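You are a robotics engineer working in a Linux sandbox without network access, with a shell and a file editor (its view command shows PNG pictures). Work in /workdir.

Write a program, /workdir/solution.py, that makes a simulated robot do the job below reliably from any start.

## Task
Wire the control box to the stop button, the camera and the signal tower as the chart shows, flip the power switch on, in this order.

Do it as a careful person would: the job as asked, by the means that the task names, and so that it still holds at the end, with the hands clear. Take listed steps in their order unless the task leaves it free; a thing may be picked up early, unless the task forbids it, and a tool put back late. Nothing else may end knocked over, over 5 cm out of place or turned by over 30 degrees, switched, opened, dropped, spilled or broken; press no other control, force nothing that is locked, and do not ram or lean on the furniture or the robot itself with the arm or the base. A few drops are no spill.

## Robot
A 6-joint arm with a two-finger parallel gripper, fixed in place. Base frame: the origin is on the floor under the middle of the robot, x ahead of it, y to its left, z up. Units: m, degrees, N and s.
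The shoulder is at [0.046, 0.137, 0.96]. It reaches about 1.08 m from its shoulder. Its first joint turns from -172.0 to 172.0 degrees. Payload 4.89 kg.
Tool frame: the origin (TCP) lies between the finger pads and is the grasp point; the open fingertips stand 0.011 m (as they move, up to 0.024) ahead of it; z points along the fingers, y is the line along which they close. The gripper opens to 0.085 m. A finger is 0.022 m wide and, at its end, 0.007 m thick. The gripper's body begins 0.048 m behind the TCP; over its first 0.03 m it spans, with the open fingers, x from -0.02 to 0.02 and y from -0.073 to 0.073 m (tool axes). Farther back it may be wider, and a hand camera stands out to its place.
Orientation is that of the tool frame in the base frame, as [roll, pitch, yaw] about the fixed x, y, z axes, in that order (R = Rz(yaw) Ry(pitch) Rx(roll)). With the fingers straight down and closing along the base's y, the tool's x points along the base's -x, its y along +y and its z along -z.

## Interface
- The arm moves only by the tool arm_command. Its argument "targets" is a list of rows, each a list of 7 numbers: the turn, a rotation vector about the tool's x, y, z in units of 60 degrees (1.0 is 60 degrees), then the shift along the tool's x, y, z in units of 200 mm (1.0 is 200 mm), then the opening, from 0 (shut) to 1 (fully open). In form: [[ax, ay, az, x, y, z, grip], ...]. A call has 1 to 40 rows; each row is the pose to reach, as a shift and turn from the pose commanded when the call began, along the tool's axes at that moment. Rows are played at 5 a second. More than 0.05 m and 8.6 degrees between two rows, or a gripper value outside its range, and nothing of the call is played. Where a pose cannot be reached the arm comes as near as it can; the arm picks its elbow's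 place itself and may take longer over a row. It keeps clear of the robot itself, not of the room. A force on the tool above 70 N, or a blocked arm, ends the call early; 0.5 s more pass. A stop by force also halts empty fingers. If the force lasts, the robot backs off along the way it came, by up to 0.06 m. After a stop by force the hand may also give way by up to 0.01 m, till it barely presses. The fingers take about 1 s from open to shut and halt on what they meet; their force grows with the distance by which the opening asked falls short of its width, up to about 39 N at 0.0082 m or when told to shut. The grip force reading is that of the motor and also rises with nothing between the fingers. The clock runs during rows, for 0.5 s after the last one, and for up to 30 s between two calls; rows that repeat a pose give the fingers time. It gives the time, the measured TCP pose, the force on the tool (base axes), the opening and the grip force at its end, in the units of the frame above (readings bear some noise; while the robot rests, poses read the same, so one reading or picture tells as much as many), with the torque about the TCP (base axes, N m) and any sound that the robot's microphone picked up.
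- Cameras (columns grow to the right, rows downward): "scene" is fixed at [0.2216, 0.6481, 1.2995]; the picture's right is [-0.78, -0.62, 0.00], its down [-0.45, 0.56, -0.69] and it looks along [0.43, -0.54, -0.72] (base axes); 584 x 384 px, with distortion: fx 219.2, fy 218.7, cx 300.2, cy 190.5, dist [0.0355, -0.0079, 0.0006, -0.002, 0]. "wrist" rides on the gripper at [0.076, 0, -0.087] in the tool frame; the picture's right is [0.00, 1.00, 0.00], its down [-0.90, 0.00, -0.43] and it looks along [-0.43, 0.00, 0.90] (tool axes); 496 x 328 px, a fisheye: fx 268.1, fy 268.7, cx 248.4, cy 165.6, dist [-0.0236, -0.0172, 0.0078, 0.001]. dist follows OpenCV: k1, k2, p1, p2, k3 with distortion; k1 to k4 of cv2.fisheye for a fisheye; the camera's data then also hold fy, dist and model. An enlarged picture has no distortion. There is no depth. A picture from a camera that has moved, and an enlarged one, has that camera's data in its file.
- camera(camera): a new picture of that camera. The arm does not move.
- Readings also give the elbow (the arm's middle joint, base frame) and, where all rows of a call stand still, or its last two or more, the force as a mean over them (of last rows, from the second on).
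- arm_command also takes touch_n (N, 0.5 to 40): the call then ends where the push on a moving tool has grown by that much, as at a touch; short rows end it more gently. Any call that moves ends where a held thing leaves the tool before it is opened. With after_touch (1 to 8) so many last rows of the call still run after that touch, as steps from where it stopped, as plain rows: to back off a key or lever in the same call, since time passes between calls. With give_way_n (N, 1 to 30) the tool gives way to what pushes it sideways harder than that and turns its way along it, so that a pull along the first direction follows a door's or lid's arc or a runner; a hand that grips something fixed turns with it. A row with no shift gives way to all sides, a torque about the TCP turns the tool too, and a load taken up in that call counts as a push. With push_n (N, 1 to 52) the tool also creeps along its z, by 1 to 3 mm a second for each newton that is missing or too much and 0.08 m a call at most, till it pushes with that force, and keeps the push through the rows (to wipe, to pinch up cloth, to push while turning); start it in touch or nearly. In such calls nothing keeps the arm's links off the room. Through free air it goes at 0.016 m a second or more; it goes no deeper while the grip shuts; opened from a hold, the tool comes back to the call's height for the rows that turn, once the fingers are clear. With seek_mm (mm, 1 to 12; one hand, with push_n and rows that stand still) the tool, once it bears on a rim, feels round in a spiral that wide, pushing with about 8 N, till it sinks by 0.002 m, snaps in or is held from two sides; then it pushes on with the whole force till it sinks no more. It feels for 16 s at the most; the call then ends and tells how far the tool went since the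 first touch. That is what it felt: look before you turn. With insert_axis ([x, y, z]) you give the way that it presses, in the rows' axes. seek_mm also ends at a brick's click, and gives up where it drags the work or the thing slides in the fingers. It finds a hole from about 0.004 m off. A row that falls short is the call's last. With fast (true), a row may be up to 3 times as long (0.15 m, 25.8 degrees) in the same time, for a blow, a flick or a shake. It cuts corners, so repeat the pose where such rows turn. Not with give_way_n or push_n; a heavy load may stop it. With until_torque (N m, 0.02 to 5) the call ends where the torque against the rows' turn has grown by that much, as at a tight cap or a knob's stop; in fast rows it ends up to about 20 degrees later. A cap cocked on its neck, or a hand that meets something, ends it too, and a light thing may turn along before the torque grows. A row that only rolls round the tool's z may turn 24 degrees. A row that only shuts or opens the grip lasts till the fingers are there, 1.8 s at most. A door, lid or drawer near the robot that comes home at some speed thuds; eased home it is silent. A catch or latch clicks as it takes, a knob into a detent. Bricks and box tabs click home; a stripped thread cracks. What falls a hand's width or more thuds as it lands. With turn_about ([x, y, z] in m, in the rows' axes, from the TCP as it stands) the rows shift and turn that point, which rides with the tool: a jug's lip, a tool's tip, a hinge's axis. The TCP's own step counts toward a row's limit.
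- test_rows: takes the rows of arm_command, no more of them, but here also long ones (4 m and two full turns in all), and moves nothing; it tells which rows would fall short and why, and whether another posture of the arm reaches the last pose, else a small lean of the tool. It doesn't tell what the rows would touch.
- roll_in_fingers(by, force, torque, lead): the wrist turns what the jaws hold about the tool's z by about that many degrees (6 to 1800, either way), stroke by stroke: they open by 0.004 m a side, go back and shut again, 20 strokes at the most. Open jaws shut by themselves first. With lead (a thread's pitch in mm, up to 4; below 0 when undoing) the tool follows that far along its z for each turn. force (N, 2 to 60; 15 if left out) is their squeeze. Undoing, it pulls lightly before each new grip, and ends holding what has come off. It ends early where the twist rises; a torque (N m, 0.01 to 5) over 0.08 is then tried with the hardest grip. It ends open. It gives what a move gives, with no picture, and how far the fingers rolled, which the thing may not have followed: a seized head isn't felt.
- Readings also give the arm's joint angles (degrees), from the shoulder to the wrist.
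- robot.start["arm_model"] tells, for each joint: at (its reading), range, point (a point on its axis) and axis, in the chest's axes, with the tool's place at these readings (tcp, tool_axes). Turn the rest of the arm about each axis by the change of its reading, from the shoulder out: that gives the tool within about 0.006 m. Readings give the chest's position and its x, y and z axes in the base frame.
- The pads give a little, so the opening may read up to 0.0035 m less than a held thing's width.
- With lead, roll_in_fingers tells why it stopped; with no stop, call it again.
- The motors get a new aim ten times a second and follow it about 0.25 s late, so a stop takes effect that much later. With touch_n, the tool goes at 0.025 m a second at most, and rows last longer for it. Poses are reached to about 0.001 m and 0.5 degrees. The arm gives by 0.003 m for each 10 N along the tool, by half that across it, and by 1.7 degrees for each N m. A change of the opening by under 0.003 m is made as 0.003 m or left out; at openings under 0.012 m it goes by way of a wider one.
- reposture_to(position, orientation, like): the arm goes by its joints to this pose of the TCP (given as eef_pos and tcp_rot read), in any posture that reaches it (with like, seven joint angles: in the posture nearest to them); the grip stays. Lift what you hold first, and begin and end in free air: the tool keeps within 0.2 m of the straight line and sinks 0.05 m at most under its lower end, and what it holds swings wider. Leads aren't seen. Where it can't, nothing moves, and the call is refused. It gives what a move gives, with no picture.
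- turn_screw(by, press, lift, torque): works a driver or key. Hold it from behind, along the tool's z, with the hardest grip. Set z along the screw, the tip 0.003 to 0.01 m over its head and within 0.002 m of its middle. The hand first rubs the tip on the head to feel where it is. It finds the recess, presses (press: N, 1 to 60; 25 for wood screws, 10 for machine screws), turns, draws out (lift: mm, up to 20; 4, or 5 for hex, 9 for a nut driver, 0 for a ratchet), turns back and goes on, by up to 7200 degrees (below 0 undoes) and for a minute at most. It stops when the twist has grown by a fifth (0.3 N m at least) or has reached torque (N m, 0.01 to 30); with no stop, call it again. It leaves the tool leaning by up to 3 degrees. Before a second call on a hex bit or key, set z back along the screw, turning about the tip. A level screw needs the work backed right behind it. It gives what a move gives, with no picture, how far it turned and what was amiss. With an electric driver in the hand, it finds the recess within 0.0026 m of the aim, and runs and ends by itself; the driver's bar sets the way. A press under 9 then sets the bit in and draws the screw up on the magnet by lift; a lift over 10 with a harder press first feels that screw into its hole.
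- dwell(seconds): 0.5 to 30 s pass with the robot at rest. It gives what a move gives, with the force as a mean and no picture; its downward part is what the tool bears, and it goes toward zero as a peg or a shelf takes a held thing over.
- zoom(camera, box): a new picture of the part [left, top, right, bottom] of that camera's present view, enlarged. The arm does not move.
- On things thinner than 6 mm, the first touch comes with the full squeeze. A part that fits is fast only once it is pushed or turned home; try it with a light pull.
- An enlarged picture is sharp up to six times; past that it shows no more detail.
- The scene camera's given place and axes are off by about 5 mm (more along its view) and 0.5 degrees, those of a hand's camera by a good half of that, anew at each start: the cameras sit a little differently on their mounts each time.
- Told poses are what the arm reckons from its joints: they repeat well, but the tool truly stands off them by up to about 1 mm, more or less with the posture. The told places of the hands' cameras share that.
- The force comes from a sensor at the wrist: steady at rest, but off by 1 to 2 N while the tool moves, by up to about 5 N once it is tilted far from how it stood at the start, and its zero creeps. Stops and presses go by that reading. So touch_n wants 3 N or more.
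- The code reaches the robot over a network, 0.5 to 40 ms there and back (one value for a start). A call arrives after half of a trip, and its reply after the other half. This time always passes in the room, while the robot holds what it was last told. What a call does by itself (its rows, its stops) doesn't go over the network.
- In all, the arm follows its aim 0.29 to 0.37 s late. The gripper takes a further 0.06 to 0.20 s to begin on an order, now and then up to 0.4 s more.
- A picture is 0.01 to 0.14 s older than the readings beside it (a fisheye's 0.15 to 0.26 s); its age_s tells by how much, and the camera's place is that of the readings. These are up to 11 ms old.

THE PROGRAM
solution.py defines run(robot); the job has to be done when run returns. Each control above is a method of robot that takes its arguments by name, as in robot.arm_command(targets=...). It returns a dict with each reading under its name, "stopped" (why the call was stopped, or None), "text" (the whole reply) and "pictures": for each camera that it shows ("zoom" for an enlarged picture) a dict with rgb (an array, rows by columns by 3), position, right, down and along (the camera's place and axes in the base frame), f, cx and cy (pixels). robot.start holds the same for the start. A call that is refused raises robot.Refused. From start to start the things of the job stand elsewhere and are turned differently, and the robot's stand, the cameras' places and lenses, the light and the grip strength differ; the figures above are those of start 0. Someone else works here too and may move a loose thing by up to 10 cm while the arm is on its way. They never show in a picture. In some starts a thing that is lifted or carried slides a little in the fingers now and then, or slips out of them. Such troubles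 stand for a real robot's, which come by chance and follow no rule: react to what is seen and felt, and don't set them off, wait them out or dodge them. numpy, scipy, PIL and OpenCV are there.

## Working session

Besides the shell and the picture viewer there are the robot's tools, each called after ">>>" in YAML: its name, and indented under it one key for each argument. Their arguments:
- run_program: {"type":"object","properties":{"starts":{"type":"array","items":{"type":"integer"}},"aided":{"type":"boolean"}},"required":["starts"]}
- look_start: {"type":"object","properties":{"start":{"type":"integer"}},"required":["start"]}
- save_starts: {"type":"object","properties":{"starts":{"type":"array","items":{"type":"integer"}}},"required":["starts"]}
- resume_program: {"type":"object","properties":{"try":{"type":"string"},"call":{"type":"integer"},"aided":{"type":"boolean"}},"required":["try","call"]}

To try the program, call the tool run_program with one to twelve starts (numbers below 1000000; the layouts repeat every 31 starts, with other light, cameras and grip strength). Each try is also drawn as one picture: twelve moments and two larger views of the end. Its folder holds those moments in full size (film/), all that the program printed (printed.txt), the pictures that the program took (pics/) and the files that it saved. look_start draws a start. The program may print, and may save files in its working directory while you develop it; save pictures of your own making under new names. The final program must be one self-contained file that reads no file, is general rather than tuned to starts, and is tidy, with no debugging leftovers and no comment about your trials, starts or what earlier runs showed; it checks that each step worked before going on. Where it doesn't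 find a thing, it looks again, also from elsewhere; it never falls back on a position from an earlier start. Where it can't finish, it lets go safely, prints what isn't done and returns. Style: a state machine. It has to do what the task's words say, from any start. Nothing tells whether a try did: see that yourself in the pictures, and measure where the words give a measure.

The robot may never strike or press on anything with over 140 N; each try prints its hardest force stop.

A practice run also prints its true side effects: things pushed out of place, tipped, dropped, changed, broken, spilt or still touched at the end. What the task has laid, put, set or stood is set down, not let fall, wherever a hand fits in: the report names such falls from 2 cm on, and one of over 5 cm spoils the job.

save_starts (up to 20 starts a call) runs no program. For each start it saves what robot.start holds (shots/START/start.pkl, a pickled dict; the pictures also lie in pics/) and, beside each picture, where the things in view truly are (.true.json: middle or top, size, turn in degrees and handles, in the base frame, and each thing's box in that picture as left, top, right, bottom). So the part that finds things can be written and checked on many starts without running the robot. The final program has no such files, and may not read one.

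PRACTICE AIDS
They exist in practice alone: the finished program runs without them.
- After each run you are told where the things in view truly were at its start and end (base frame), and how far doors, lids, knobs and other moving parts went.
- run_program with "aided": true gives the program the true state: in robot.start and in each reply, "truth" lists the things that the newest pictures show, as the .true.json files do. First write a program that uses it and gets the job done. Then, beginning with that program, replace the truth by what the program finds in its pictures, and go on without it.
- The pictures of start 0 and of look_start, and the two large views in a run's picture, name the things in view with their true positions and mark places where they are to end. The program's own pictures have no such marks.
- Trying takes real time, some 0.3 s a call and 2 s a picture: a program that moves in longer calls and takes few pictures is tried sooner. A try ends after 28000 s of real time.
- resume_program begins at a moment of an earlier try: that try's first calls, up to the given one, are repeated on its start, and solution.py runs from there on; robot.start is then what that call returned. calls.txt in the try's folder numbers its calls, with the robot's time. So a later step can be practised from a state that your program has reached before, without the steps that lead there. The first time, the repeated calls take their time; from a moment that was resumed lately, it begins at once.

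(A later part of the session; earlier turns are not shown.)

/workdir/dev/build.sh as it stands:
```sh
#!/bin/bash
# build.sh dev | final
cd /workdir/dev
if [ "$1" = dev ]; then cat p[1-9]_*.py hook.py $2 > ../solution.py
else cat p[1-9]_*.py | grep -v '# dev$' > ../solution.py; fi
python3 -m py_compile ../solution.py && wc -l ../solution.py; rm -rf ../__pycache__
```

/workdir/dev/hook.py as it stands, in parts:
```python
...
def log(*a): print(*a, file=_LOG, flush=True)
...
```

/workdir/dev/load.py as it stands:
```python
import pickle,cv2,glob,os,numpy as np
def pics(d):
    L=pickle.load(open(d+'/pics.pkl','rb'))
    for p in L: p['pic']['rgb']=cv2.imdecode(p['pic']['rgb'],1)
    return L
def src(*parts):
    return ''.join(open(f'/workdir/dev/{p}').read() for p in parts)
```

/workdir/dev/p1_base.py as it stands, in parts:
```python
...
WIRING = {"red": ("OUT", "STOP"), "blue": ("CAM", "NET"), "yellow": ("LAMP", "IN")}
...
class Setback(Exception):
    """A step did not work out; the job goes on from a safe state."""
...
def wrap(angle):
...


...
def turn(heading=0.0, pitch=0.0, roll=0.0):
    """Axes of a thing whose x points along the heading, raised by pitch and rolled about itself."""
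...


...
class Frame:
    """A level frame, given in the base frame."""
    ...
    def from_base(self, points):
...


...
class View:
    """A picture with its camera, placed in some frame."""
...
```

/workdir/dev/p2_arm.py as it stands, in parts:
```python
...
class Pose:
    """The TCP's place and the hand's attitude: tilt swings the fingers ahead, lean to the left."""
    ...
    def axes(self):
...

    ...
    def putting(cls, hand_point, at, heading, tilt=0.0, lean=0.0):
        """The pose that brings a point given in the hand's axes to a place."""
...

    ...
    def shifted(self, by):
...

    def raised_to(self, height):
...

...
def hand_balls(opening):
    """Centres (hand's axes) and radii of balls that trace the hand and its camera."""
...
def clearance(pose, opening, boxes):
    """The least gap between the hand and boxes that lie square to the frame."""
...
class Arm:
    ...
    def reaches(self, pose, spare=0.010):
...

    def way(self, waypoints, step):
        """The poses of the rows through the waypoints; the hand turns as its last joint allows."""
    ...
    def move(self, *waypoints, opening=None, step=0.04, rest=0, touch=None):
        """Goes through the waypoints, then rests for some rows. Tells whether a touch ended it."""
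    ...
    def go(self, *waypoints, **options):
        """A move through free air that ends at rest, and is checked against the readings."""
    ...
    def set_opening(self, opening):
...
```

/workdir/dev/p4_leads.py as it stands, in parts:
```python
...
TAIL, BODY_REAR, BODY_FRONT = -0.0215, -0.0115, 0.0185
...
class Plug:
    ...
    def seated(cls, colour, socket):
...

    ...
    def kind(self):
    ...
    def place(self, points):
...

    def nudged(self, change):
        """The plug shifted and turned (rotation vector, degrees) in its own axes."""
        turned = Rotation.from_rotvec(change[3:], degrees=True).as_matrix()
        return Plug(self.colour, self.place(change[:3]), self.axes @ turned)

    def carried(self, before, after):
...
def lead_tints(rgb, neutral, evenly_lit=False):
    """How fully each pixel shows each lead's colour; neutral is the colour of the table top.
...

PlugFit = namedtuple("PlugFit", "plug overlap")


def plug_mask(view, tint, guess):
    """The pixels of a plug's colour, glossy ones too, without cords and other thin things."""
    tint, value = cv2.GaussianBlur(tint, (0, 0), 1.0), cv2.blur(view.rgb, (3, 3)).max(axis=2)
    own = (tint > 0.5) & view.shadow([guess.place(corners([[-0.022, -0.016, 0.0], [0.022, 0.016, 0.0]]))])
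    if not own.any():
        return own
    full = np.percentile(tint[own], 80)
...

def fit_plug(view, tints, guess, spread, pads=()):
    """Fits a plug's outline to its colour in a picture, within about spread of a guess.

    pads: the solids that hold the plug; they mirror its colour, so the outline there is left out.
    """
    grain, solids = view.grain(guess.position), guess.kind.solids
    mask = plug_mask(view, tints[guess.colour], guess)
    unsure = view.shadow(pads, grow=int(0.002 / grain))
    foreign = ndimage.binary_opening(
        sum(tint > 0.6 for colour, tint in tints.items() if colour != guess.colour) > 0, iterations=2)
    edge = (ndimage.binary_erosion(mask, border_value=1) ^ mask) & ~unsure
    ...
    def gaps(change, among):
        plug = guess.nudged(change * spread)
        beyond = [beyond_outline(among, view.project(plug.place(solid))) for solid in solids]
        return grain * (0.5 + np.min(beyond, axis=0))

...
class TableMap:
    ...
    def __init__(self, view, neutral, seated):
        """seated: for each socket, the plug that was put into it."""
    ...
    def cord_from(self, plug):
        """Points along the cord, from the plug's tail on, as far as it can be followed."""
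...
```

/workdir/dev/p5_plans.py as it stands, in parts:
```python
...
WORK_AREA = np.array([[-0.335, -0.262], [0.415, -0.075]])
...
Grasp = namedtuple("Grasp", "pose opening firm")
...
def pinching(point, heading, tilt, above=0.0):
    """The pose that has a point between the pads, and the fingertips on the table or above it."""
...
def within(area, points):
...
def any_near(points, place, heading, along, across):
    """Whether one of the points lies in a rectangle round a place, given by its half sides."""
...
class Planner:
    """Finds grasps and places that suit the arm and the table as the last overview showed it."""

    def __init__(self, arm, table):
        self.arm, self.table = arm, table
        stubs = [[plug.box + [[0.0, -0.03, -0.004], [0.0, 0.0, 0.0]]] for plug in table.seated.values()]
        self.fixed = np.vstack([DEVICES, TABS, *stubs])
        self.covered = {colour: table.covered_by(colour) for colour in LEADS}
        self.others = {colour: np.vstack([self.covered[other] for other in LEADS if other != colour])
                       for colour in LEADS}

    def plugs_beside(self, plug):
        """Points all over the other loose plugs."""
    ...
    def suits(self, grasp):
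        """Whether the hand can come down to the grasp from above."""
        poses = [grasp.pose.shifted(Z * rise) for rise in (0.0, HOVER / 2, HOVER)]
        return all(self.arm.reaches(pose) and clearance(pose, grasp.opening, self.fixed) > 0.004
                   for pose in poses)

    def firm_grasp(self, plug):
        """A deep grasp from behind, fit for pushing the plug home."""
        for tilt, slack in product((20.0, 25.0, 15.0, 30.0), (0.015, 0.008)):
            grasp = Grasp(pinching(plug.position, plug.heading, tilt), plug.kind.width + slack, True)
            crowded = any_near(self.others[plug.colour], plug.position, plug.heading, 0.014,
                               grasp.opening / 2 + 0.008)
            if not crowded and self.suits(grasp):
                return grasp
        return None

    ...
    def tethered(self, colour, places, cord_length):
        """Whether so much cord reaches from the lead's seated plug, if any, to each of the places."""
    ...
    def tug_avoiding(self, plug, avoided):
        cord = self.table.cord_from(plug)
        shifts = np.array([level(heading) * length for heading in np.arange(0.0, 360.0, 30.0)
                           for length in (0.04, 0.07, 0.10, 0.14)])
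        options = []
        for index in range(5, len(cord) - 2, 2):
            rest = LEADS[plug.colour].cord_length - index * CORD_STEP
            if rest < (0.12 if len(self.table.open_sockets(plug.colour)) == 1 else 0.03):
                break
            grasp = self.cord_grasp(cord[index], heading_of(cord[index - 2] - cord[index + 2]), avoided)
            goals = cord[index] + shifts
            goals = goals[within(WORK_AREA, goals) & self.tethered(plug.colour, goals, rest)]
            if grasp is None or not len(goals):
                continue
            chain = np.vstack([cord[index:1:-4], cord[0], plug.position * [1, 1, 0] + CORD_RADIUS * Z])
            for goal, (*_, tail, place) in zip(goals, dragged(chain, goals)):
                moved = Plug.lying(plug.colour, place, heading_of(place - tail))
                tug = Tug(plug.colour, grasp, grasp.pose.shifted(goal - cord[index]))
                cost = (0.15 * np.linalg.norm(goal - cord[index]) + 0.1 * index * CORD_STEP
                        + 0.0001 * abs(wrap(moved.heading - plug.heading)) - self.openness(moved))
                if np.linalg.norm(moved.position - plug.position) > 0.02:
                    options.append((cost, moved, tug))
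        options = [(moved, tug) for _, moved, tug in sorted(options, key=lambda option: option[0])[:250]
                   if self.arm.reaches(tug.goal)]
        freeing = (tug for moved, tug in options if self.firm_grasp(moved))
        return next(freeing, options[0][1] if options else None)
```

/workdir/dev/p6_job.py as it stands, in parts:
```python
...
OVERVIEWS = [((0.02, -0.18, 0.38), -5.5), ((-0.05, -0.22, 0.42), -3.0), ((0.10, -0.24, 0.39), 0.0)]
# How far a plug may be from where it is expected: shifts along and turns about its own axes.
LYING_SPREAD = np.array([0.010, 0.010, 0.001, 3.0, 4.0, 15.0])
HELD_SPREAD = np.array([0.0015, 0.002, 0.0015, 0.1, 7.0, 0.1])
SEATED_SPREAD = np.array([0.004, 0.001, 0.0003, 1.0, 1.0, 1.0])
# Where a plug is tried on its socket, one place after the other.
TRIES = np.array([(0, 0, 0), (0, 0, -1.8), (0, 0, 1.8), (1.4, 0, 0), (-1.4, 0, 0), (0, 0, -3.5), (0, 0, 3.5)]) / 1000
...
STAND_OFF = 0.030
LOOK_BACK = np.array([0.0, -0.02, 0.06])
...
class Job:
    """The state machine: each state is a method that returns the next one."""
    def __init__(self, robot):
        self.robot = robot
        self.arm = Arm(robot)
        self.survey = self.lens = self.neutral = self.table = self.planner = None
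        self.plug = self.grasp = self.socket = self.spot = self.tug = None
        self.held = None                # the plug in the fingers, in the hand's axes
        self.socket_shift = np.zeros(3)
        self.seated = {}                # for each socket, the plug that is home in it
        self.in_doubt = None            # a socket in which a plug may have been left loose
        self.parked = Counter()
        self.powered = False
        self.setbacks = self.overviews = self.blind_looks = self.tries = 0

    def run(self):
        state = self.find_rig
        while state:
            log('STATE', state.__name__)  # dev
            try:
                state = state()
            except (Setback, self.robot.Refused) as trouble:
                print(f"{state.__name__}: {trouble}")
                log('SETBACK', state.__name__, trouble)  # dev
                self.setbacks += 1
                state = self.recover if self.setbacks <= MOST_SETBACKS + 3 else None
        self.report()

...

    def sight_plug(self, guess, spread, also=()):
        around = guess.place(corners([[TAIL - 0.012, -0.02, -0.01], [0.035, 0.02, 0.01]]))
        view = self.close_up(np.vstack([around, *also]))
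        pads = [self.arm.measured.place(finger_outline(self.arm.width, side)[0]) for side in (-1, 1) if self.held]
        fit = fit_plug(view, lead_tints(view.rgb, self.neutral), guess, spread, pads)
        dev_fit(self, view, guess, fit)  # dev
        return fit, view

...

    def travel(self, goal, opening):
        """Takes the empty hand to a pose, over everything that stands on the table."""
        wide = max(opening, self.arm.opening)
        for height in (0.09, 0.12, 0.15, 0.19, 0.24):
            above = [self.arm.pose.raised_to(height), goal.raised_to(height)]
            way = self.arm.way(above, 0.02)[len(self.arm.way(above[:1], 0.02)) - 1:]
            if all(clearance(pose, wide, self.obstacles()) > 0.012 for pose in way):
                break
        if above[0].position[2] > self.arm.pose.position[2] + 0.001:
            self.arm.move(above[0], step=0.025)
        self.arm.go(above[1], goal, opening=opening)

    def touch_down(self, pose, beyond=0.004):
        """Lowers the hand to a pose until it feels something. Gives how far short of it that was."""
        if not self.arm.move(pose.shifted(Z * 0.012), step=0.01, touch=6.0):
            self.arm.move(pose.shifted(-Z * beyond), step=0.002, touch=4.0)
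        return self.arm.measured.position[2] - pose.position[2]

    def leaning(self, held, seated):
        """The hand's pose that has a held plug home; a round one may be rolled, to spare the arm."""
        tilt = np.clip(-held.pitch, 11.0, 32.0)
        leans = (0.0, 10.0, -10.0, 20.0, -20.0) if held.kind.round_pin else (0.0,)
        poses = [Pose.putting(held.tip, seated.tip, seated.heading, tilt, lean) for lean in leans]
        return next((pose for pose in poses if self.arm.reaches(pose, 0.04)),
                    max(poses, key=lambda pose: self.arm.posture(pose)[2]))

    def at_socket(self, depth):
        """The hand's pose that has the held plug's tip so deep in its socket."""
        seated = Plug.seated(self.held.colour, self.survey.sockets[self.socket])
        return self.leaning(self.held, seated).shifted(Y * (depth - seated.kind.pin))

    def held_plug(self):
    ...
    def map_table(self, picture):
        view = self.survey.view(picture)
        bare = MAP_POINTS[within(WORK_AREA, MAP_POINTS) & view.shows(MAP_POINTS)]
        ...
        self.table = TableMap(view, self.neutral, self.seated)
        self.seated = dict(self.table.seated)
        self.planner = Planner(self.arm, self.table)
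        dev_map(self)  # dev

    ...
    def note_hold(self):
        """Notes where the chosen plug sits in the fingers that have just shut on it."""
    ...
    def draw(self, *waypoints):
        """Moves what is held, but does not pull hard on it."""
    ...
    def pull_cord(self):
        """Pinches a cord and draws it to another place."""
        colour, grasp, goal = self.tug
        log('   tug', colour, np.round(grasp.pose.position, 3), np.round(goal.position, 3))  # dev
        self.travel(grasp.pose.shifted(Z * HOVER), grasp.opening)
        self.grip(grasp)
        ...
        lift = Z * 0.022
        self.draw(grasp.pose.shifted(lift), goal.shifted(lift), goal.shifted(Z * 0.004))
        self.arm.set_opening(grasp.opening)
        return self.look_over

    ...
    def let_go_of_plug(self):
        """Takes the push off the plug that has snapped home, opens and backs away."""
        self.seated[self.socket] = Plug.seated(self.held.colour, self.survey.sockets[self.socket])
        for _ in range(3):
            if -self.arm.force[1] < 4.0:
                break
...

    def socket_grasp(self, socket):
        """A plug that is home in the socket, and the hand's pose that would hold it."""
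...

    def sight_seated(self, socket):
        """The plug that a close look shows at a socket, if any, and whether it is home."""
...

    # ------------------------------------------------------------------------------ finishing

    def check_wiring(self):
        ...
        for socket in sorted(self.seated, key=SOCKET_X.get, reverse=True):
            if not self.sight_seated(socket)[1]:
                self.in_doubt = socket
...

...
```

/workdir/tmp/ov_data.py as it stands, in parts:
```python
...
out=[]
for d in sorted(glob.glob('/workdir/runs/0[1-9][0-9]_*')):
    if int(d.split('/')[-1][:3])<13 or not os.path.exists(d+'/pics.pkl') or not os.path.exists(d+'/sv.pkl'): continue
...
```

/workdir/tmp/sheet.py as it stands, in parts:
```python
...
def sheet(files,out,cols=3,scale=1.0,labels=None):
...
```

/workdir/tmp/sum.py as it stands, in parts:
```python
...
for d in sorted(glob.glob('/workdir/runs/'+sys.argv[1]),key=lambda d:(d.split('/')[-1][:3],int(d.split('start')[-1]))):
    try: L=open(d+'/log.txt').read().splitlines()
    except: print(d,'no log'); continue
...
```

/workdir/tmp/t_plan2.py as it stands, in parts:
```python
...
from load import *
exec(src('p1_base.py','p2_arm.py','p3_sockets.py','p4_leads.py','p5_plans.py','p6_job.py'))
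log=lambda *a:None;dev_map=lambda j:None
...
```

View /workdir/tmp/a.png

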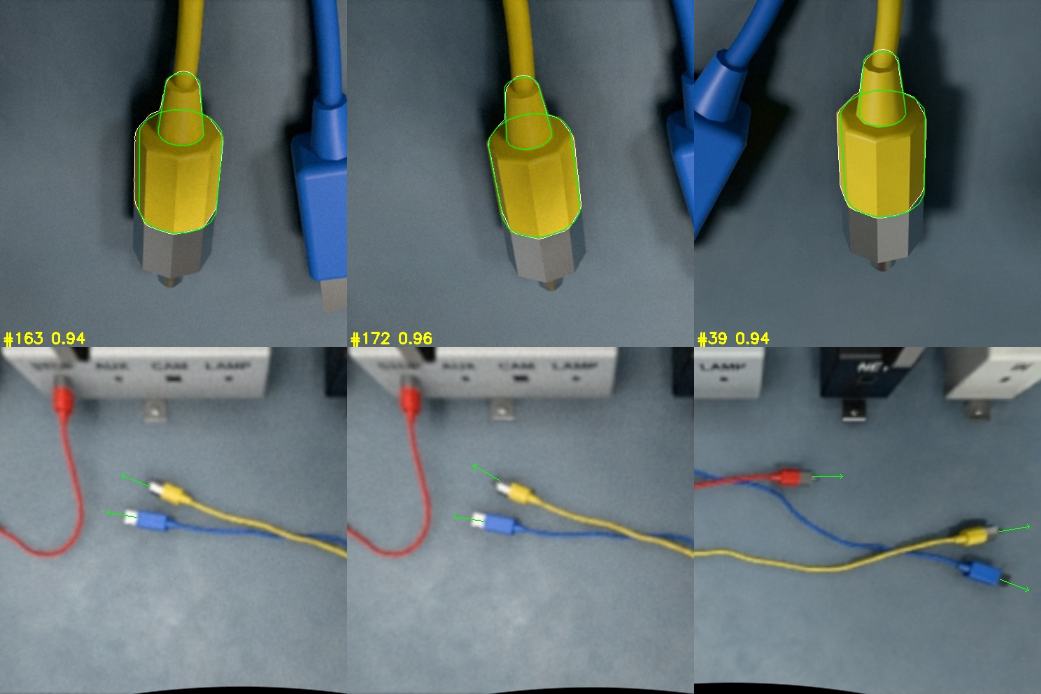

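```bash
cd /workdir && cp -r dev dev_bak4 && python3 - <<'E'
def rep(p,a,b):
    s=open(p).read(); assert s.count(a)==1,(p,a,s.count(a)); open(p,'w').write(s.replace(a,b))
P4,P5,P6='dev/p4_leads.py','dev/p5_plans.py','dev/p6_job.py'
# pivot for hanging plugs
rep(P4,'''    def nudged(self, change):
        """The plug shifted and turned (rotation vector, degrees) in its own axes."""
        turned = Rotation.from_rotvec(change[3:], degrees=True).as_matrix()
        return Plug(self.colour, self.place(change[:3]), self.axes @ turned)
''','''    def nudged(self, change, pivot):
        """The plug shifted, and turned (rotation vector) about a point on its axis, in its own axes."""
        turned = Rotation.from_rotvec(change[3:], degrees=True).as_matrix()
        return Plug(self.colour, self.place(change[:3] + pivot * (X - turned @ X)), self.axes @ turned)
''')
rep(P4,'''PlugFit = namedtuple("PlugFit", "plug overlap")
''','''PlugFit = namedtuple("PlugFit", "plug overlap")
# How far a plug may be from where it is expected: shifts along and turns about its own axes, and
# the point on its axis that it turns about.
Leeway = namedtuple("Leeway", "spread pivot")
LYING = Leeway([0.010, 0.010, 0.001, 3.0, 4.0, 15.0], 0.0)
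HELD = Leeway([0.0015, 0.002, 0.0015, 0.1, 7.0, 0.1], 0.0)
SEATED = Leeway([0.004, 0.001, 0.0003, 1.0, 1.0, 1.0], 0.0)
HANGING = Leeway([0.003, 0.0007, 0.0007, 1.0, 15.0, 12.0], BODY_FRONT + 0.008)
''')
rep(P4,'''def fit_plug(view, tints, guess, spread, pads=()):
    """Fits a plug's outline to its colour in a picture, within about spread of a guess.
''','''def fit_plug(view, tints, guess, leeway, pads=()):
    """Fits a plug's outline to its colour in a picture, within about the leeway of a guess.
''')
s=open(P4).read(); s=s.replace("guess.nudged(change * spread)","guess.nudged(change * leeway.spread, leeway.pivot)"); open(P4,'w').write(s)
rep(P6,'''# How far a plug may be from where it is expected: shifts along and turns about its own axes.
LYING_SPREAD = np.array([0.010, 0.010, 0.001, 3.0, 4.0, 15.0])
HELD_SPREAD = np.array([0.0015, 0.002, 0.0015, 0.1, 7.0, 0.1])
SEATED_SPREAD = np.array([0.004, 0.001, 0.0003, 1.0, 1.0, 1.0])
''','')
s=open(P6).read()
for k in ('LYING','HELD','SEATED'): s=s.replace(k+'_SPREAD',k)
s=s.replace("def sight_plug(self, guess, spread,","def sight_plug(self, guess, leeway,").replace("guess, spread, pads)","guess, leeway, pads)")
open(P6,'w').write(s)

# travel
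s=open(P6).read(); a=s.index("    def travel(self"); b=s.index("    def touch_down(")
s=s[:a]+'''    def travel(self, goal, opening):
        """Takes the empty hand to a pose, over or past everything that stands on the table."""
        arm, obstacles, narrow = self.arm, self.obstacles(), min(opening, self.arm.opening)
        least = min(0.012, clearance(goal, narrow, obstacles) - 0.001)

        def route(height, back):
            lifted, gate = arm.pose.raised_to(height), goal.raised_to(height)
            return [lifted, lifted.shifted(-Y * back), gate.shifted(-Y * back), goal]

        def merits(waypoints):
            lift, across = (len(arm.way(waypoints[:count], 0.02)) for count in (1, 2))
            poses = arm.way(waypoints, 0.02)
            return (all(clearance(pose, narrow, obstacles) > least for pose in poses[across - 1:]),
                    all(arm.reaches(pose, 0.0) for pose in poses[lift - 1:]))

        lifted, *onward = max((route(height, back) for height in (0.09, 0.12, 0.15, 0.19, 0.24)
                               for back in (0.0, 0.06)), key=merits)
        if lifted.position[2] > arm.pose.position[2] + 0.001:
            arm.move(lifted, step=0.025)
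        if narrow < arm.opening - 0.002:
            arm.set_opening(narrow)
        arm.go(*onward)
        if opening > arm.opening + 0.002:
            arm.set_opening(opening)

'''+s[b:]
open(P6,'w').write(s)

# failure memory
rep(P5,'''    def __init__(self, arm, table):
        self.arm, self.table = arm, table
''','''    def __init__(self, arm, table, failed):
        """failed: the TCP's places at grasps that did not work out."""
        self.arm, self.table, self.failed = arm, table, failed
''')
rep(P5,'''        """Whether the hand can come down to the grasp from above."""
''','''        """Whether the hand can come down to the grasp, and has not failed there twice."""
        alike = [np.all(abs(place - grasp.pose.position) < (0.012, 0.012, 0.004)) for place in self.failed]
''')
rep(P5,'''        return all(self.arm.reaches(pose) and clearance(pose, grasp.opening, self.fixed) > 0.004
                   for pose in poses)
''','''        return sum(alike) < 2 and all(
            self.arm.reaches(pose) and clearance(pose, grasp.opening, self.fixed) > 0.004 for pose in poses)
''')
rep(P5,'''        for tilt, slack in product((20.0, 25.0, 15.0, 30.0), (0.015, 0.008)):
            grasp = Grasp(pinching(plug.position, plug.heading, tilt), plug.kind.width + slack, True)
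            crowded = any_near(self.others[plug.colour], plug.position, plug.heading, 0.014,
                               grasp.opening / 2 + 0.008)
''','''        cords, bodies = self.others[plug.colour], self.plugs_beside(plug)
        for tilt, slack in product((20.0, 25.0, 15.0, 30.0), (0.015, 0.008)):
            grasp = Grasp(pinching(plug.position, plug.heading, tilt), plug.kind.width + slack, True)
            crowded = (any_near(cords, plug.position, plug.heading, 0.014, grasp.opening / 2 + 0.008)
                       or any_near(bodies, plug.position, plug.heading, 0.016, grasp.opening / 2 + 0.014))
''')
rep(P5,'''            goals = goals[within(WORK_AREA, goals) & self.tethered(plug.colour, goals, rest)]
''','''            free = np.linalg.norm(goals[:, None] - bodies, axis=2).min(axis=1, initial=1.0) > 0.025
            goals = goals[free & within(WORK_AREA, goals) & self.tethered(plug.colour, goals, rest)]
''')
rep(P5,'''        cord = self.table.cord_from(plug)
        shifts''','''        cord, bodies = self.table.cord_from(plug), self.plugs_beside(plug)
        shifts''')
rep(P6,"Planner(self.arm, self.table)","Planner(self.arm, self.table, self.failed)")
rep(P6,'''        self.parked = Counter()
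''','''        self.parked = Counter()
        self.failed = []                # where grasps have failed since the last plug went home
''')
rep(P6,'''                self.setbacks += 1
''','''                if state in (self.hover_over_plug, self.take_plug, self.pull_cord) and self.grasp:
                    self.failed.append(self.grasp.pose.position)
                self.setbacks += 1
''')
rep(P6,'''        colour, grasp, goal = self.tug
''','''        colour, grasp, goal = self.tug
        self.grasp = grasp
''')
rep(P6,'''        self.draw(grasp.pose.shifted(lift), goal.shifted(lift), goal.shifted(Z * 0.004))
''','''        self.draw(grasp.pose.shifted(lift), goal.shifted(lift))
        self.arm.move(goal.shifted(Z * 0.004), step=0.006, touch=5.0)
''')
rep(P6,'''        self.seated[self.socket] = Plug.seated(self.held.colour, self.survey.sockets[self.socket])
''','''        self.seated[self.socket] = Plug.seated(self.held.colour, self.survey.sockets[self.socket])
        self.failed.clear()
''')

# hanging plug
s=open(P6).read(); a=s.index("    def socket_grasp(self"); b=s.index("    # ------------------------------------------------------------------------------ finishing")
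s=s[:a]+'''    def holding(self, plug):
        """The hand's pose that would hold a plug at its socket firmly."""
        return self.leaning(Plug(plug.colour, -Z * 0.021, turn(0.0, -20.0)), plug)

    def is_home(self, socket):
        """Takes a close look at a socket: whether its plug has snapped and sits at full depth."""
        plug = self.home(socket)
        pose = self.holding(plug).shifted(LOOK_BACK)
        if np.linalg.norm(pose.position - self.arm.pose.position) > 0.03:
            self.travel(pose, 0.030)
        fit, _ = self.sight_plug(plug, SEATED)
        short = plug.position - fit.plug.position
        return socket in self.seated and fit.overlap > 0.7 and abs(short[0]) < 0.004 and short[1] < 0.0022

    def inspect_socket(self):
        """Looks at the socket in doubt; a plug that hangs loosely in it is pushed in anew."""
        self.socket = self.in_doubt
        if not self.is_home(self.socket):
            self.seated.pop(self.socket, None)
            home = self.home(self.socket)
            fit, _ = self.sight_plug(replace(home, position=home.position - Y * 0.006), HANGING)
            if fit.overlap > 0.8 and np.linalg.norm(fit.plug.tip - home.tip) < home.kind.pin + 0.004:
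                self.plug = fit.plug
                return self.retake_plug
        self.in_doubt = None
        return self.look_over

    def retake_plug(self):
        """Takes a plug that hangs in its socket and draws it back."""
        pose = self.holding(self.plug)
        self.arm.move(pose.shifted(pose.axes[:, 2] * 0.04), opening=0.030, step=0.015)
        if self.arm.move(pose, step=0.005, rest=1, touch=6.0):
            raise Setback("the fingers came down on something")
        self.arm.set_opening(0.0)
        self.note_hold()
        self.arm.go(pose.shifted(-self.plug.axes[:, 0] * 0.02), self.at_socket(-STAND_OFF), step=0.004)
        self.tries = 0
        return self.aim

'''+s[b:]
open(P6,'w').write(s)
rep(P6,"if not self.sight_seated(socket)[1]:","if not self.is_home(socket):")
rep(P6,'''    def leaning(self, held, seated):
        """The hand's pose that has a held plug home; a round one may be rolled, to spare the arm."""
        tilt = np.clip(-held.pitch, 11.0, 32.0)
''','''    def home(self, socket):
        """The plug that belongs in a socket, as it is when it is home."""
        colour = next(colour for colour, sockets in WIRING.items() if socket in sockets)
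        return Plug.seated(colour, self.survey.sockets[socket])

    def leaning(self, held, goal):
        """The hand's pose that has a held plug at a goal; a round one may be rolled, to spare the arm."""
        tilt = np.clip(-held.pitch, 11.0, 32.0) + goal.pitch
''')
rep(P6,"Pose.putting(held.tip, seated.tip, seated.heading, tilt, lean)","Pose.putting(held.tip, goal.tip, goal.heading, tilt, lean)")
rep(P6,'''        seated = Plug.seated(self.held.colour, self.survey.sockets[self.socket])
        return self.leaning(self.held, seated).shifted(Y * (depth - seated.kind.pin))''','''        return self.leaning(self.held, self.home(self.socket)).shifted(Y * (depth - self.held.kind.pin))''')
rep(P6,"self.seated[self.socket] = Plug.seated(self.held.colour, self.survey.sockets[self.socket])","self.seated[self.socket] = self.home(self.socket)")
E
cat > tmp/t_hang.py <<'E'
import sys,time;sys.path[:0]=['/workdir/dev','/workdir/tmp']
from load import *
exec(src('p1_base.py','p2_arm.py','p3_sockets.py','p4_leads.py','p5_plans.py'))
import re
for d in sorted(glob.glob('/workdir/runs/'+sys.argv[1])):
    L=open(d+'/log.txt').read()
    ns=[int(re.search(r'#(\d+) zoom',x).group(1)) for x in L.split('SETBACK push_home FAULT half')[1:]]
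    if not ns: continue
    o,yaw,m=pickle.load(open(d+'/sv.pkl','rb'));F=Frame(o,yaw)
    for p in pics(d):
        if p['n'] in ns:
            v=View(p['pic'],F,m);c,pos,ax=p['guess'];home=Plug(c,pos,ax)
            f=fit_plug(v,lead_tints(v.rgb,p['neutral']),replace(home,position=pos-Y*0.006),HANGING)
            t=min([t for t in p['truth'] if t['name']==c+' plug'],key=lambda t:np.linalg.norm(F.from_base(t['centre'])-pos))
            cen=f.plug.place(X*(0.005 if c=='blue' else 0.003))
            print(d[-11:],p['n'],c,round(f.overlap,2),'tip',np.round((f.plug.tip-home.tip)*1e3,1),'err',np.round((F.from_base(t['centre'])-cen)*1e3,1),'pitch',round(f.plug.pitch,1),t['tilt']-90,'head',round(f.plug.heading,1),wrap(t['yaw']+90-yaw).round(1))
E
python3 tmp/t_hang.py '017_*'
```

```text
017_start15 244 blue 0.96 tip [-0.4 -7.6 -0.5] err [ 0.5 -0.1  0.9] pitch -0.9 -1 head 89.7 90.0
017_start19 82 red 0.99 tip [-0.4 -3.7  0.1] err [ 1.3 -1.1  0.1] pitch 1.0 1 head 89.5 90.0
017_start24 218 blue 0.96 tip [-0.  -8.8 -0. ] err [-0.3 -0.6  0.9] pitch 5.2 5 head 90.2 89.9
017_start25 51 red 0.97 tip [-0.4 -4.1  0. ] err [-0.7 -1.4 -0.2] pitch -0.5 -1 head 89.6 89.2
017_start27 268 yellow 0.0 tip [ 0. -6.  0.] err [ 63.7 -34.  -32. ] pitch 0.0 0 head 90.0 46.0
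017_start29 255 blue 0.24 tip [-0.6 -1.4 -0.3] err [ 60.5 -31.3 -36.5] pitch -5.5 0 head 88.6 59.9
017_start30 72 red 0.99 tip [-0.1 -4.5  0.1] err [ 0.4 -0.4  1.1] pitch 0.1 -2 head 89.4 90.1
/017_start9 112 red 0.97 tip [-0.2 -8.7  0.2] err [ 1.4  0.7 -0.4] pitch 22.2 22 head 98.8 105.0
```

```bash
cd /workdir; cat > dev/ex_roll.py <<'E'

# ---- dev: lay a blue plug down rolled, to see whether it stays so
_plan = [60.0, 60.0]
_set_down = Job.set_down
def _sd(self):
    if self.held.colour == 'blue' and _plan:
        lean = _plan.pop(0) * (1 if self.robot.start['eef_pos'][0] * 1e4 % 2 < 1 else -1)
        p = self.held_plug()
        pose = Pose.putting(self.held.position, [*p.position[:2], 0.034], p.heading, self.arm.pose.tilt, lean)
        log('   ROLL', lean, min(pose.place(hand_balls(0.03)[0])[:, 2] - hand_balls(0.03)[1]))
        self.arm.move(pose.shifted(Z * 0.02), pose, step=0.01, touch=6.0)
        self.held = None
        self.arm.set_opening(0.03)
        self.arm.move(self.arm.pose.shifted(Z * 0.08))
        return
    return _set_down(self)
Job.set_down = _sd
_map = Job.map_table
def _mt(self, picture):
    _map(self, picture)
    log('   BLUE', [(np.round(self.arm.frame.from_base(t['centre']), 3), t['yaw'], t['tilt'], t['foot_top_z']) for t in self.robot.truth if t['name'] == 'blue plug'])
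Job.map_table = _mt
MOST_OVERVIEWS = 9
E
dev/build.sh dev ex_roll.py
```

```text
1626 ../solution.py
```

>>> run_program:
  starts: [16,12]
  aided: true

```text
start 16: the program ran to its end; ended at 417 s after 230 calls; force stops 0; side effects: none; picture: runs/018_start16/film.png
truly, at the start (base frame, m): red lead middle [0.515, 0.532, 0.743]; red plug middle [0.337, 0.542, 0.748], turned 87.0 degrees; red plug middle [0.692, 0.521, 0.748], turned -93.0 degrees; blue lead middle [0.527, 0.435, 0.743]; blue plug middle [0.323, 0.447, 0.746], turned 86.0 degrees; blue plug middle [0.731, 0.421, 0.746], turned -94.0 degrees; yellow lead middle [0.572, 0.38, 0.743]; yellow plug middle [0.339, 0.387, 0.747], turned 87.0 degrees; yellow plug middle [0.804, 0.367, 0.747], turned -93.0 degrees; power switch middle [0.545, 0.632, 0.816], turned to -10.0 degrees (shut -10.0, open 10.0)
truly, at the end (base frame, m): red lead middle [0.355, 0.488, 0.763]; red plug middle [0.28, 0.579, 0.78], turned 0.0 degrees; red plug middle [0.405, 0.579, 0.78], turned 0.0 degrees; blue lead middle [0.605, 0.48, 0.76]; blue plug middle [0.505, 0.581, 0.78], turned 0.0 degrees; blue plug middle [0.685, 0.581, 0.78], turned 0.0 degrees; yellow lead middle [0.689, 0.472, 0.758]; yellow plug middle [0.555, 0.579, 0.78], turned 0.0 degrees; yellow plug middle [0.81, 0.579, 0.78], turned -1.0 degrees; power switch middle [0.545, 0.632, 0.816], turned to 10.0 degrees (shut -10.0, open 10.0); wiring chart middle [0.428, 0.851, 0.873], turned 0.0 degrees
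truly, parts that move: power switch turns from -10 (shut) to 10 (open) degrees: -10 at the start, -10 to 10 on the way, 10 at the end
lay_plug: a pose was out of reach
recover: a pose was out of reach
All three leads are wired and the power is on.

start 12: the program ran to its end; ended at 415 s after 216 calls; force stops 1, the hardest at 70 N; side effects: none; picture: runs/018_start12/film.png
truly, at the start (base frame, m): red lead middle [0.335, 0.531, 0.743]; red plug middle [0.158, 0.537, 0.748], turned 88.0 degrees; red plug middle [0.513, 0.522, 0.748], turned -92.0 degrees; blue lead middle [0.512, 0.458, 0.743]; blue plug middle [0.307, 0.464, 0.746], turned 88.0 degrees; blue plug middle [0.716, 0.452, 0.746], turned -92.0 degrees; yellow lead middle [0.418, 0.372, 0.743]; yellow plug middle [0.188, 0.337, 0.747], turned 98.0 degrees; yellow plug middle [0.649, 0.401, 0.747], turned -82.0 degrees; power switch middle [0.495, 0.632, 0.816], turned to -10.0 degrees (shut -10.0, open 10.0)
truly, at the end (base frame, m): red lead middle [0.303, 0.488, 0.76]; red plug middle [0.23, 0.58, 0.78], turned 0.0 degrees; red plug middle [0.355, 0.579, 0.78], turned -1.0 degrees; blue lead middle [0.555, 0.48, 0.759]; blue plug middle [0.455, 0.581, 0.78], turned 0.0 degrees; blue plug middle [0.635, 0.581, 0.78], turned 0.0 degrees; yellow lead middle [0.654, 0.43, 0.752]; yellow plug middle [0.505, 0.579, 0.78], turned 0.0 degrees; yellow plug middle [0.871, 0.357, 0.748], turned -101.0 degrees; power switch middle [0.495, 0.632, 0.816], turned to -10.0 degrees (shut -10.0, open 10.0); wiring chart middle [0.414, 0.854, 0.873], turned 5.0 degrees
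truly, parts that move: power switch turns from -10 (shut) to 10 (open) degrees: -10 at the start, -10 to -10 on the way, -10 at the end
take_plug: stopped in row 1: the force on the tool passed its limit at 70 N (the readings are from after the stop); the commanded pose is now the measured one
Not done: the yellow lead is not in IN; the power is not on
```

```bash
cd /workdir && for s in 12 16; do echo == $s; grep -A7 "ROLL" runs/018_start$s/log.txt | cut -c1-230; grep BLUE runs/018_start$s/log.txt | sed -n 2,5p | cut -c1-220; done; grep -B12 -A8 "SETBACK take_plug" runs/018_start12/log.txt | grep -v "plug?"| cut -c1-200
```

```text
== 12
   ROLL 60.0 0.011143485956510428
#34 t=64.8 rows=15 p=[0.8228, 0.4189, 0.7845] r=[118.6, 9.6, 162.9] F=[0.3, -1.9, 1.5] w=0.016 j7=39.2 el=76.0   
#35 t=66.7 rows=4 p=[0.8228, 0.4189, 0.7845] r=[118.6, 9.6, 162.9] F=[0.35, -1.88, 1.42] w=0.0296 j7=39.2 el=76.0   
#36 t=67.7 rows=2 p=[0.8228, 0.4188, 0.8639] r=[118.6, 9.6, 162.9] F=[0.6, -1.9, 0.4] w=0.0296 j7=39.2 el=78.5   
STATE look_over
#37 t=73.5 rows=25 p=[0.5143, 0.4827, 1.0259] r=[179.9, -5.4, -90.1] F=[0.49, 0.03, -0.56] w=0.0296 j7=-53.2 el=75.3   
#38 t=75.7 rows=4 p=[0.5144, 0.4827, 1.0259] r=[179.9, -5.4, -90.1] F=[0.51, 0.17, -0.67] w=0.0851 j7=-53.2 el=75.3   
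#39 camera
   BLUE [(array([-0.188, -0.131,  0.006]), 88.0, 90, [0.74, 0.753]), (array([ 0.221, -0.143,  0.006]), -92.0, 90, [0.74, 0.753])]
   BLUE [(array([-0.064, -0.138,  0.006]), 83.0, 90, [0.74, 0.753]), (array([ 0.344, -0.145,  0.006]), -86.0, 90, [0.74, 0.753])]
   BLUE [(array([-0.064, -0.138,  0.006]), 83.0, 90, [0.74, 0.753]), (array([ 0.344, -0.145,  0.006]), -86.0, 90, [0.74, 0.753])]
   BLUE [(array([-0.064, -0.138,  0.006]), 83.0, 90, [0.74, 0.753]), (array([ 0.344, -0.145,  0.006]), -86.0, 90, [0.74, 0.753])]
== 16
   ROLL -60.0 0.011340304256720356
#34 t=63.8 rows=16 p=[0.8703, 0.4431, 0.8078] r=[-142.8, 16.5, -167.9] F=[0.5, -4.3, 2.1] w=0.0161 j7=22.8 el=1.8   ['out of reach, approached as far as the arm can: row 9 (row 9: joint 3 at its end (1 is at the shoulder); short b
SETBACK lay_plug a pose was out of reach
STATE recover
#35 t=64.6 rows=1 p=[0.8704, 0.4432, 0.8076] r=[-142.9, 16.5, -168.0] F=[0.29, -4.13, 2.18] w=0.0161 j7=22.8 el=1.9   
   ROLL -60.0 0.011306581652828988
#36 t=65.4 rows=8 p=[0.8697, 0.4433, 0.8069] r=[-142.1, 16.5, -167.6] F=[0.7, -4.1, 2.3] w=0.0161 j7=22.7 el=1.2   ['out of reach, approached as far as the arm can: row 1 (row 1: joint 3 at its end (1 is at the shoulder); short by
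SETBACK recover a pose was out of reach
STATE recover
#37 t=66.2 rows=1 p=[0.8694, 0.4433, 0.8073] r=[-142.0, 16.5, -167.6] F=[0.54, -4.18, 2.05] w=0.0161 j7=22.8 el=1.2   
#38 t=68.1 rows=4 p=[0.8694, 0.4428, 0.775] r=[-142.0, 16.4, -167.6] F=[0.5, -3.9, 2.5] w=0.0161 j7=22.9 el=4.3   
#39 t=69.8 rows=7 p=[0.869, 0.4428, 0.7688] r=[-142.0, 16.4, -167.6] F=[0.4, -3.9, 3.5] w=0.0161 j7=22.8 el=4.2  stopped in row 6: the force on the tool changed by as much as was asked; the commanded pose now lies on the ro 
#40 t=71.4 rows=4 p=[0.8705, 0.4427, 0.7701] r=[-142.0, 16.5, -167.6] F=[0.76, -4.26, 4.74] w=0.0281 j7=22.7 el=2.4   
   BLUE [(array([-0.222, -0.148,  0.006]), 86.0, 90, [0.74, 0.753]), (array([ 0.186, -0.174,  0.006]), -94.0, 90, [0.74, 0.753])]
   BLUE [(array([-0.068, -0.155,  0.006]), 87.0, 90, [0.74, 0.753]), (array([ 0.338, -0.166,  0.006]), -84.0, 90, [0.74, 0.753])]
   BLUE [(array([-0.068, -0.155,  0.006]), 87.0, 90, [0.74, 0.753]), (array([ 0.338, -0.166,  0.006]), -84.0, 90, [0.74, 0.753])]
   BLUE [(array([-0.068, -0.155,  0.006]), 87.0, 90, [0.74, 0.753]), (array([ 0.338, -0.166,  0.006]), -84.0, 90, [0.74, 0.753])]
STATE hover_over_plug
#40 t=79.3 rows=4 p=[0.5144, 0.4827, 1.0259] r=[179.9, -5.4, -90.1] F=[0.48, 0.17, -0.67] w=0.0296 j7=-53.2 el=75.3   
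#41 t=83.1 rows=16 p=[0.1571, 0.5378, 0.8275] r=[179.9, 19.8, -10.2] F=[0.33, -0.73, 0.17] w=0.0296 j7=-113.9 el=113.1   
#42 zoom
   fit red 0.96 [-334.7  -58.2    7.7] 178.5 moved [-9.5  0.5  0.3] TRUE-est [-1.2 -0.   0.2] dh=-0.5 tilt=90 pitch=-0.1
STATE take_plug
#43 t=84.5 rows=3 p=[0.1616, 0.537, 0.8009] r=[-179.9, 4.9, -1.4] F=[0.2, -0.5, 0.3] w=0.0296 j7=-115.6 el=114.7   
#44 t=85.8 rows=2 p=[0.1617, 0.537, 0.7827] r=[-179.9, 4.9, -1.5] F=[0.7, -0.2, 0.3] w=0.0296 j7=-115.5 el=115.2   
#45 t=87.7 rows=6 p=[0.1619, 0.5372, 0.7707] r=[-179.9, 4.9, -1.5] F=[0.0, -0.3, 0.3] w=0.0296 j7=-115.5 el=115.4   
   short 0.2
#46 t=88.5 rows=1 p=[0.1618, 0.5375, 0.7714] r=[-179.9, 4.9, -1.5] F=[-0.1, -0.4, -0.2] w=0.0296 j7=-115.5 el=115.4   
#47 t=90.4 rows=4 p=[0.1626, 0.539, 0.7796] r=[-179.7, 4.6, -1.5] F=[-0.4, -0.66, 1.38] w=0.0 j7=-115.4 el=115.2  stopped in row 1: the force on the tool passed its limit at 70 N (the readings are fro
SETBACK take_plug stopped in row 1: the force on the tool passed its limit at 70 N (the readings are from after the stop); the commanded pose is now the measured one
STATE recover
#48 t=92.4 rows=4 p=[0.1625, 0.5391, 0.7793] r=[-179.7, 4.6, -1.5] F=[0.12, -0.24, -0.1] w=0.0099 j7=-115.4 el=115.2   
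STATE look_over
#49 t=93.8 rows=3 p=[0.1618, 0.5381, 0.8289] r=[-179.9, 4.8, -1.5] F=[-0.1, -0.4, -0.7] w=0.0099 j7=-115.5 el=113.5   
#50 t=97.6 rows=16 p=[0.5151, 0.4818, 1.0238] r=[179.7, -5.6, -89.8] F=[0.13, 0.14, -0.35] w=0.0099 j7=-53.5 el=75.2   
#51 t=98.9 rows=3 p=[0.5144, 0.4824, 1.0258] r=[-180.0, -5.3, -90.3] F=[-0.17, 0.05, -0.47] w=0.0099 j7=-53.0 el=75.5   
#52 t=101.5 rows=4 p=[0.5144, 0.4824, 1.0258] r=[-180.0, -5.3, -90.3] F=[-0.16, -0.09, -0.47] w=0.0851 j7=-53.0 el=75.5   
#53 camera
```

```bash
cd /workdir && cat > tmp/t_light.py <<'E'
import glob,re,sys,numpy as np
for d in sorted(glob.glob('/workdir/runs/'+sys.argv[1])):
    try: L=open(d+'/log.txt').read().splitlines()
    except: continue
    for i,l in enumerate(L):
        if l=='STATE take_plug':
            fit=[x for x in L[i-3:i] if x.startswith('   fit')]
            blk=[]
            for x in L[i+1:]:
                if x.startswith('STATE'): break
                blk.append(x)
            c=[x for x in blk if x.startswith('#')]
            if len(c)<5 or 'stopped' in c[-3] and 'as much' in c[-3]: continue
            z=lambda x: float(re.search(r'p=\[\S+ \S+ (\S+)\]',x).group(1))
            tilt=float(re.search(r'r=\[\S+ (\S+),',c[-1]).group(1)); w=float(re.search(r'w=(\S+)',c[-1]).group(1))
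            low=z(c[-2])-0.74-0.0244*np.cos(np.radians(tilt))-0.011*np.sin(np.radians(abs(tilt)))
            if low>0.003: print(d.split('/')[-1],c[-1].split()[0],fit[-1].split()[1],'tilt',tilt,'low',round(low*1e3,1),'dz',round((z(c[-1])-z(c[-2]))*1e3,1),'w',w,re.search(r'F=\[.*?\]',c[-1]).group(0),fit[-1].split('[')[1][:22])
E
python3 tmp/t_light.py '01[3-8]_*'; python3 - <<'E'
import sys;sys.path[:0]=['dev','tmp']
from load import *
for p in pics('runs/018_start12'):
    if p['n'] in (42,53): print(p['n'],[(t['centre'],t['yaw'],t['tilt'],t['foot_top_z']) for t in p['truth'] if t['name']=='red plug'])
from sheet import sheet
sheet(['runs/018_start12/fit042.jpg',cv2.imread('runs/018_start12/map039.jpg')[:,:400],cv2.imread('runs/018_start12/map053.jpg')[:,:400]],'tmp/a.png',3,0.7)
E
```

```text
014_start19 #81 red tilt 4.9 low 5.5 dz 1.1 w 0.0148 F=[-0.23, -0.01, 0.09]   20.4 -103.2    8.2] 
014_start25 #82 red tilt 5.0 low 6.0 dz 0.0 w 0.0156 F=[0.07, 0.13, -0.13]    1.9 -114.2    8.2] 
015_start14 #92 yellow tilt 4.9 low 4.5 dz 0.3 w 0.0156 F=[0.06, 0.47, 0.98]  283.2 -155.6    7.7] 
015_start15 #67 red tilt 5.1 low 5.4 dz 0.0 w 0.0151 F=[1.01, 0.42, -0.48] -303.2  -61.1    7.9] 
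015_start26 #76 red tilt 5.1 low 5.6 dz 0.0 w 0.0151 F=[0.53, 0.93, 0.85]   22.3 -104.5    7.7] 
015_start27 #30 yellow tilt 4.9 low 5.8 dz 0.0 w 0.0147 F=[-0.62, -0.64, 0.04] 187.7 -92.4   7.5] 12.
015_start27 #82 red tilt 5.0 low 5.9 dz 0.1 w 0.0151 F=[-0.39, -1.02, -0.28]   26.4 -116.8    7.6] 
015_start29 #39 blue tilt 5.1 low 6.4 dz 0.0 w 0.016 F=[0.27, -0.72, 0.32] -202.3  -52.8    6.4] 
015_start29 #75 red tilt 5.2 low 6.5 dz -0.1 w 0.0152 F=[0.37, 0.62, 0.07]  34.2 -81.    7.7] 12.
015_start29 #111 red tilt 5.0 low 5.1 dz -0.3 w 0.0156 F=[-0.15, 0.5, 0.23]  -19.7 -126.2    7.7] 
015_start4 #30 blue tilt 5.0 low 5.2 dz 0.0 w 0.0161 F=[-0.34, 0.19, 0.34]  113.2 -152.9    6.6] 
015_start5 #41 yellow tilt 4.9 low 5.2 dz 0.0 w 0.0156 F=[-0.11, -0.46, -0.09]  114.8 -111.4    7.8] 
015_start7 #44 red tilt 5.0 low 5.7 dz 0.0 w 0.0152 F=[0.1, -0.25, 0.15]  79.1 -56.7   7.9] -2.
015_start7 #81 red tilt 5.1 low 4.8 dz 0.0 w 0.0148 F=[0.13, -0.14, 0.63] -326.8  -41.5    7.7] 
016_start12 #44 red tilt 5.2 low 4.9 dz 0.0 w 0.0157 F=[0.31, -0.14, 0.24] -334.7  -57.9    7.8] 
016_start16 #82 red tilt 5.1 low 5.2 dz 0.1 w 0.0149 F=[-0.24, 0.72, 0.41] -288.   -38.8    7.6] 
016_start18 #82 red tilt 5.1 low 5.2 dz 0.0 w 0.0156 F=[-0.04, 0.12, 0.13]  18.4 -79.6   7.8] 25.
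016_start9 #82 red tilt 5.0 low 4.9 dz 0.1 w 0.0152 F=[0.04, 0.05, -0.48]  22.  -85.2   7.5] 17.
017_start19 #109 red tilt 5.0 low 5.3 dz 0.9 w 0.0156 F=[-0.45, -0.02, -0.08]   17.9 -107.2    8.2] 
017_start27 #124 red tilt 5.0 low 4.9 dz 0.0 w 0.0147 F=[-0.86, -0.6, -0.59]   25.3 -118.1    7.7] 
017_start29 #113 red tilt 4.9 low 4.5 dz -0.1 w 0.0152 F=[0.07, 0.71, 0.43]   19.7 -108.7    8.2] 
017_start5 #41 yellow tilt 5.1 low 4.8 dz 0.0 w 0.0156 F=[0.28, -0.25, -0.76]  115.  -112.     7.8] 
017_start9 #141 red tilt 5.1 low 5.7 dz 0.1 w 0.0147 F=[-0.04, 0.51, -0.25]  23.5 -83.3   7.7] 21.
018_start12 #47 red tilt 4.6 low 6.2 dz 8.2 w 0.0 F=[-0.4, -0.66, 1.38] -334.7  -58.2    7.7] 
018_start12 #61 red tilt 4.8 low 5.1 dz 0.1 w 0.0157 F=[-0.07, -0.71, 0.68] -335.3  -57.3    7.9] 
42 [([0.158, 0.537, 0.748], 88.0, 90, [0.74, 0.756]), ([0.513, 0.522, 0.748], -92.0, 90, [0.74, 0.756])]
53 [([0.157, 0.538, 0.748], 87.0, 90, [0.74, 0.756]), ([0.513, 0.522, 0.748], -92.0, 90, [0.74, 0.756])]
```

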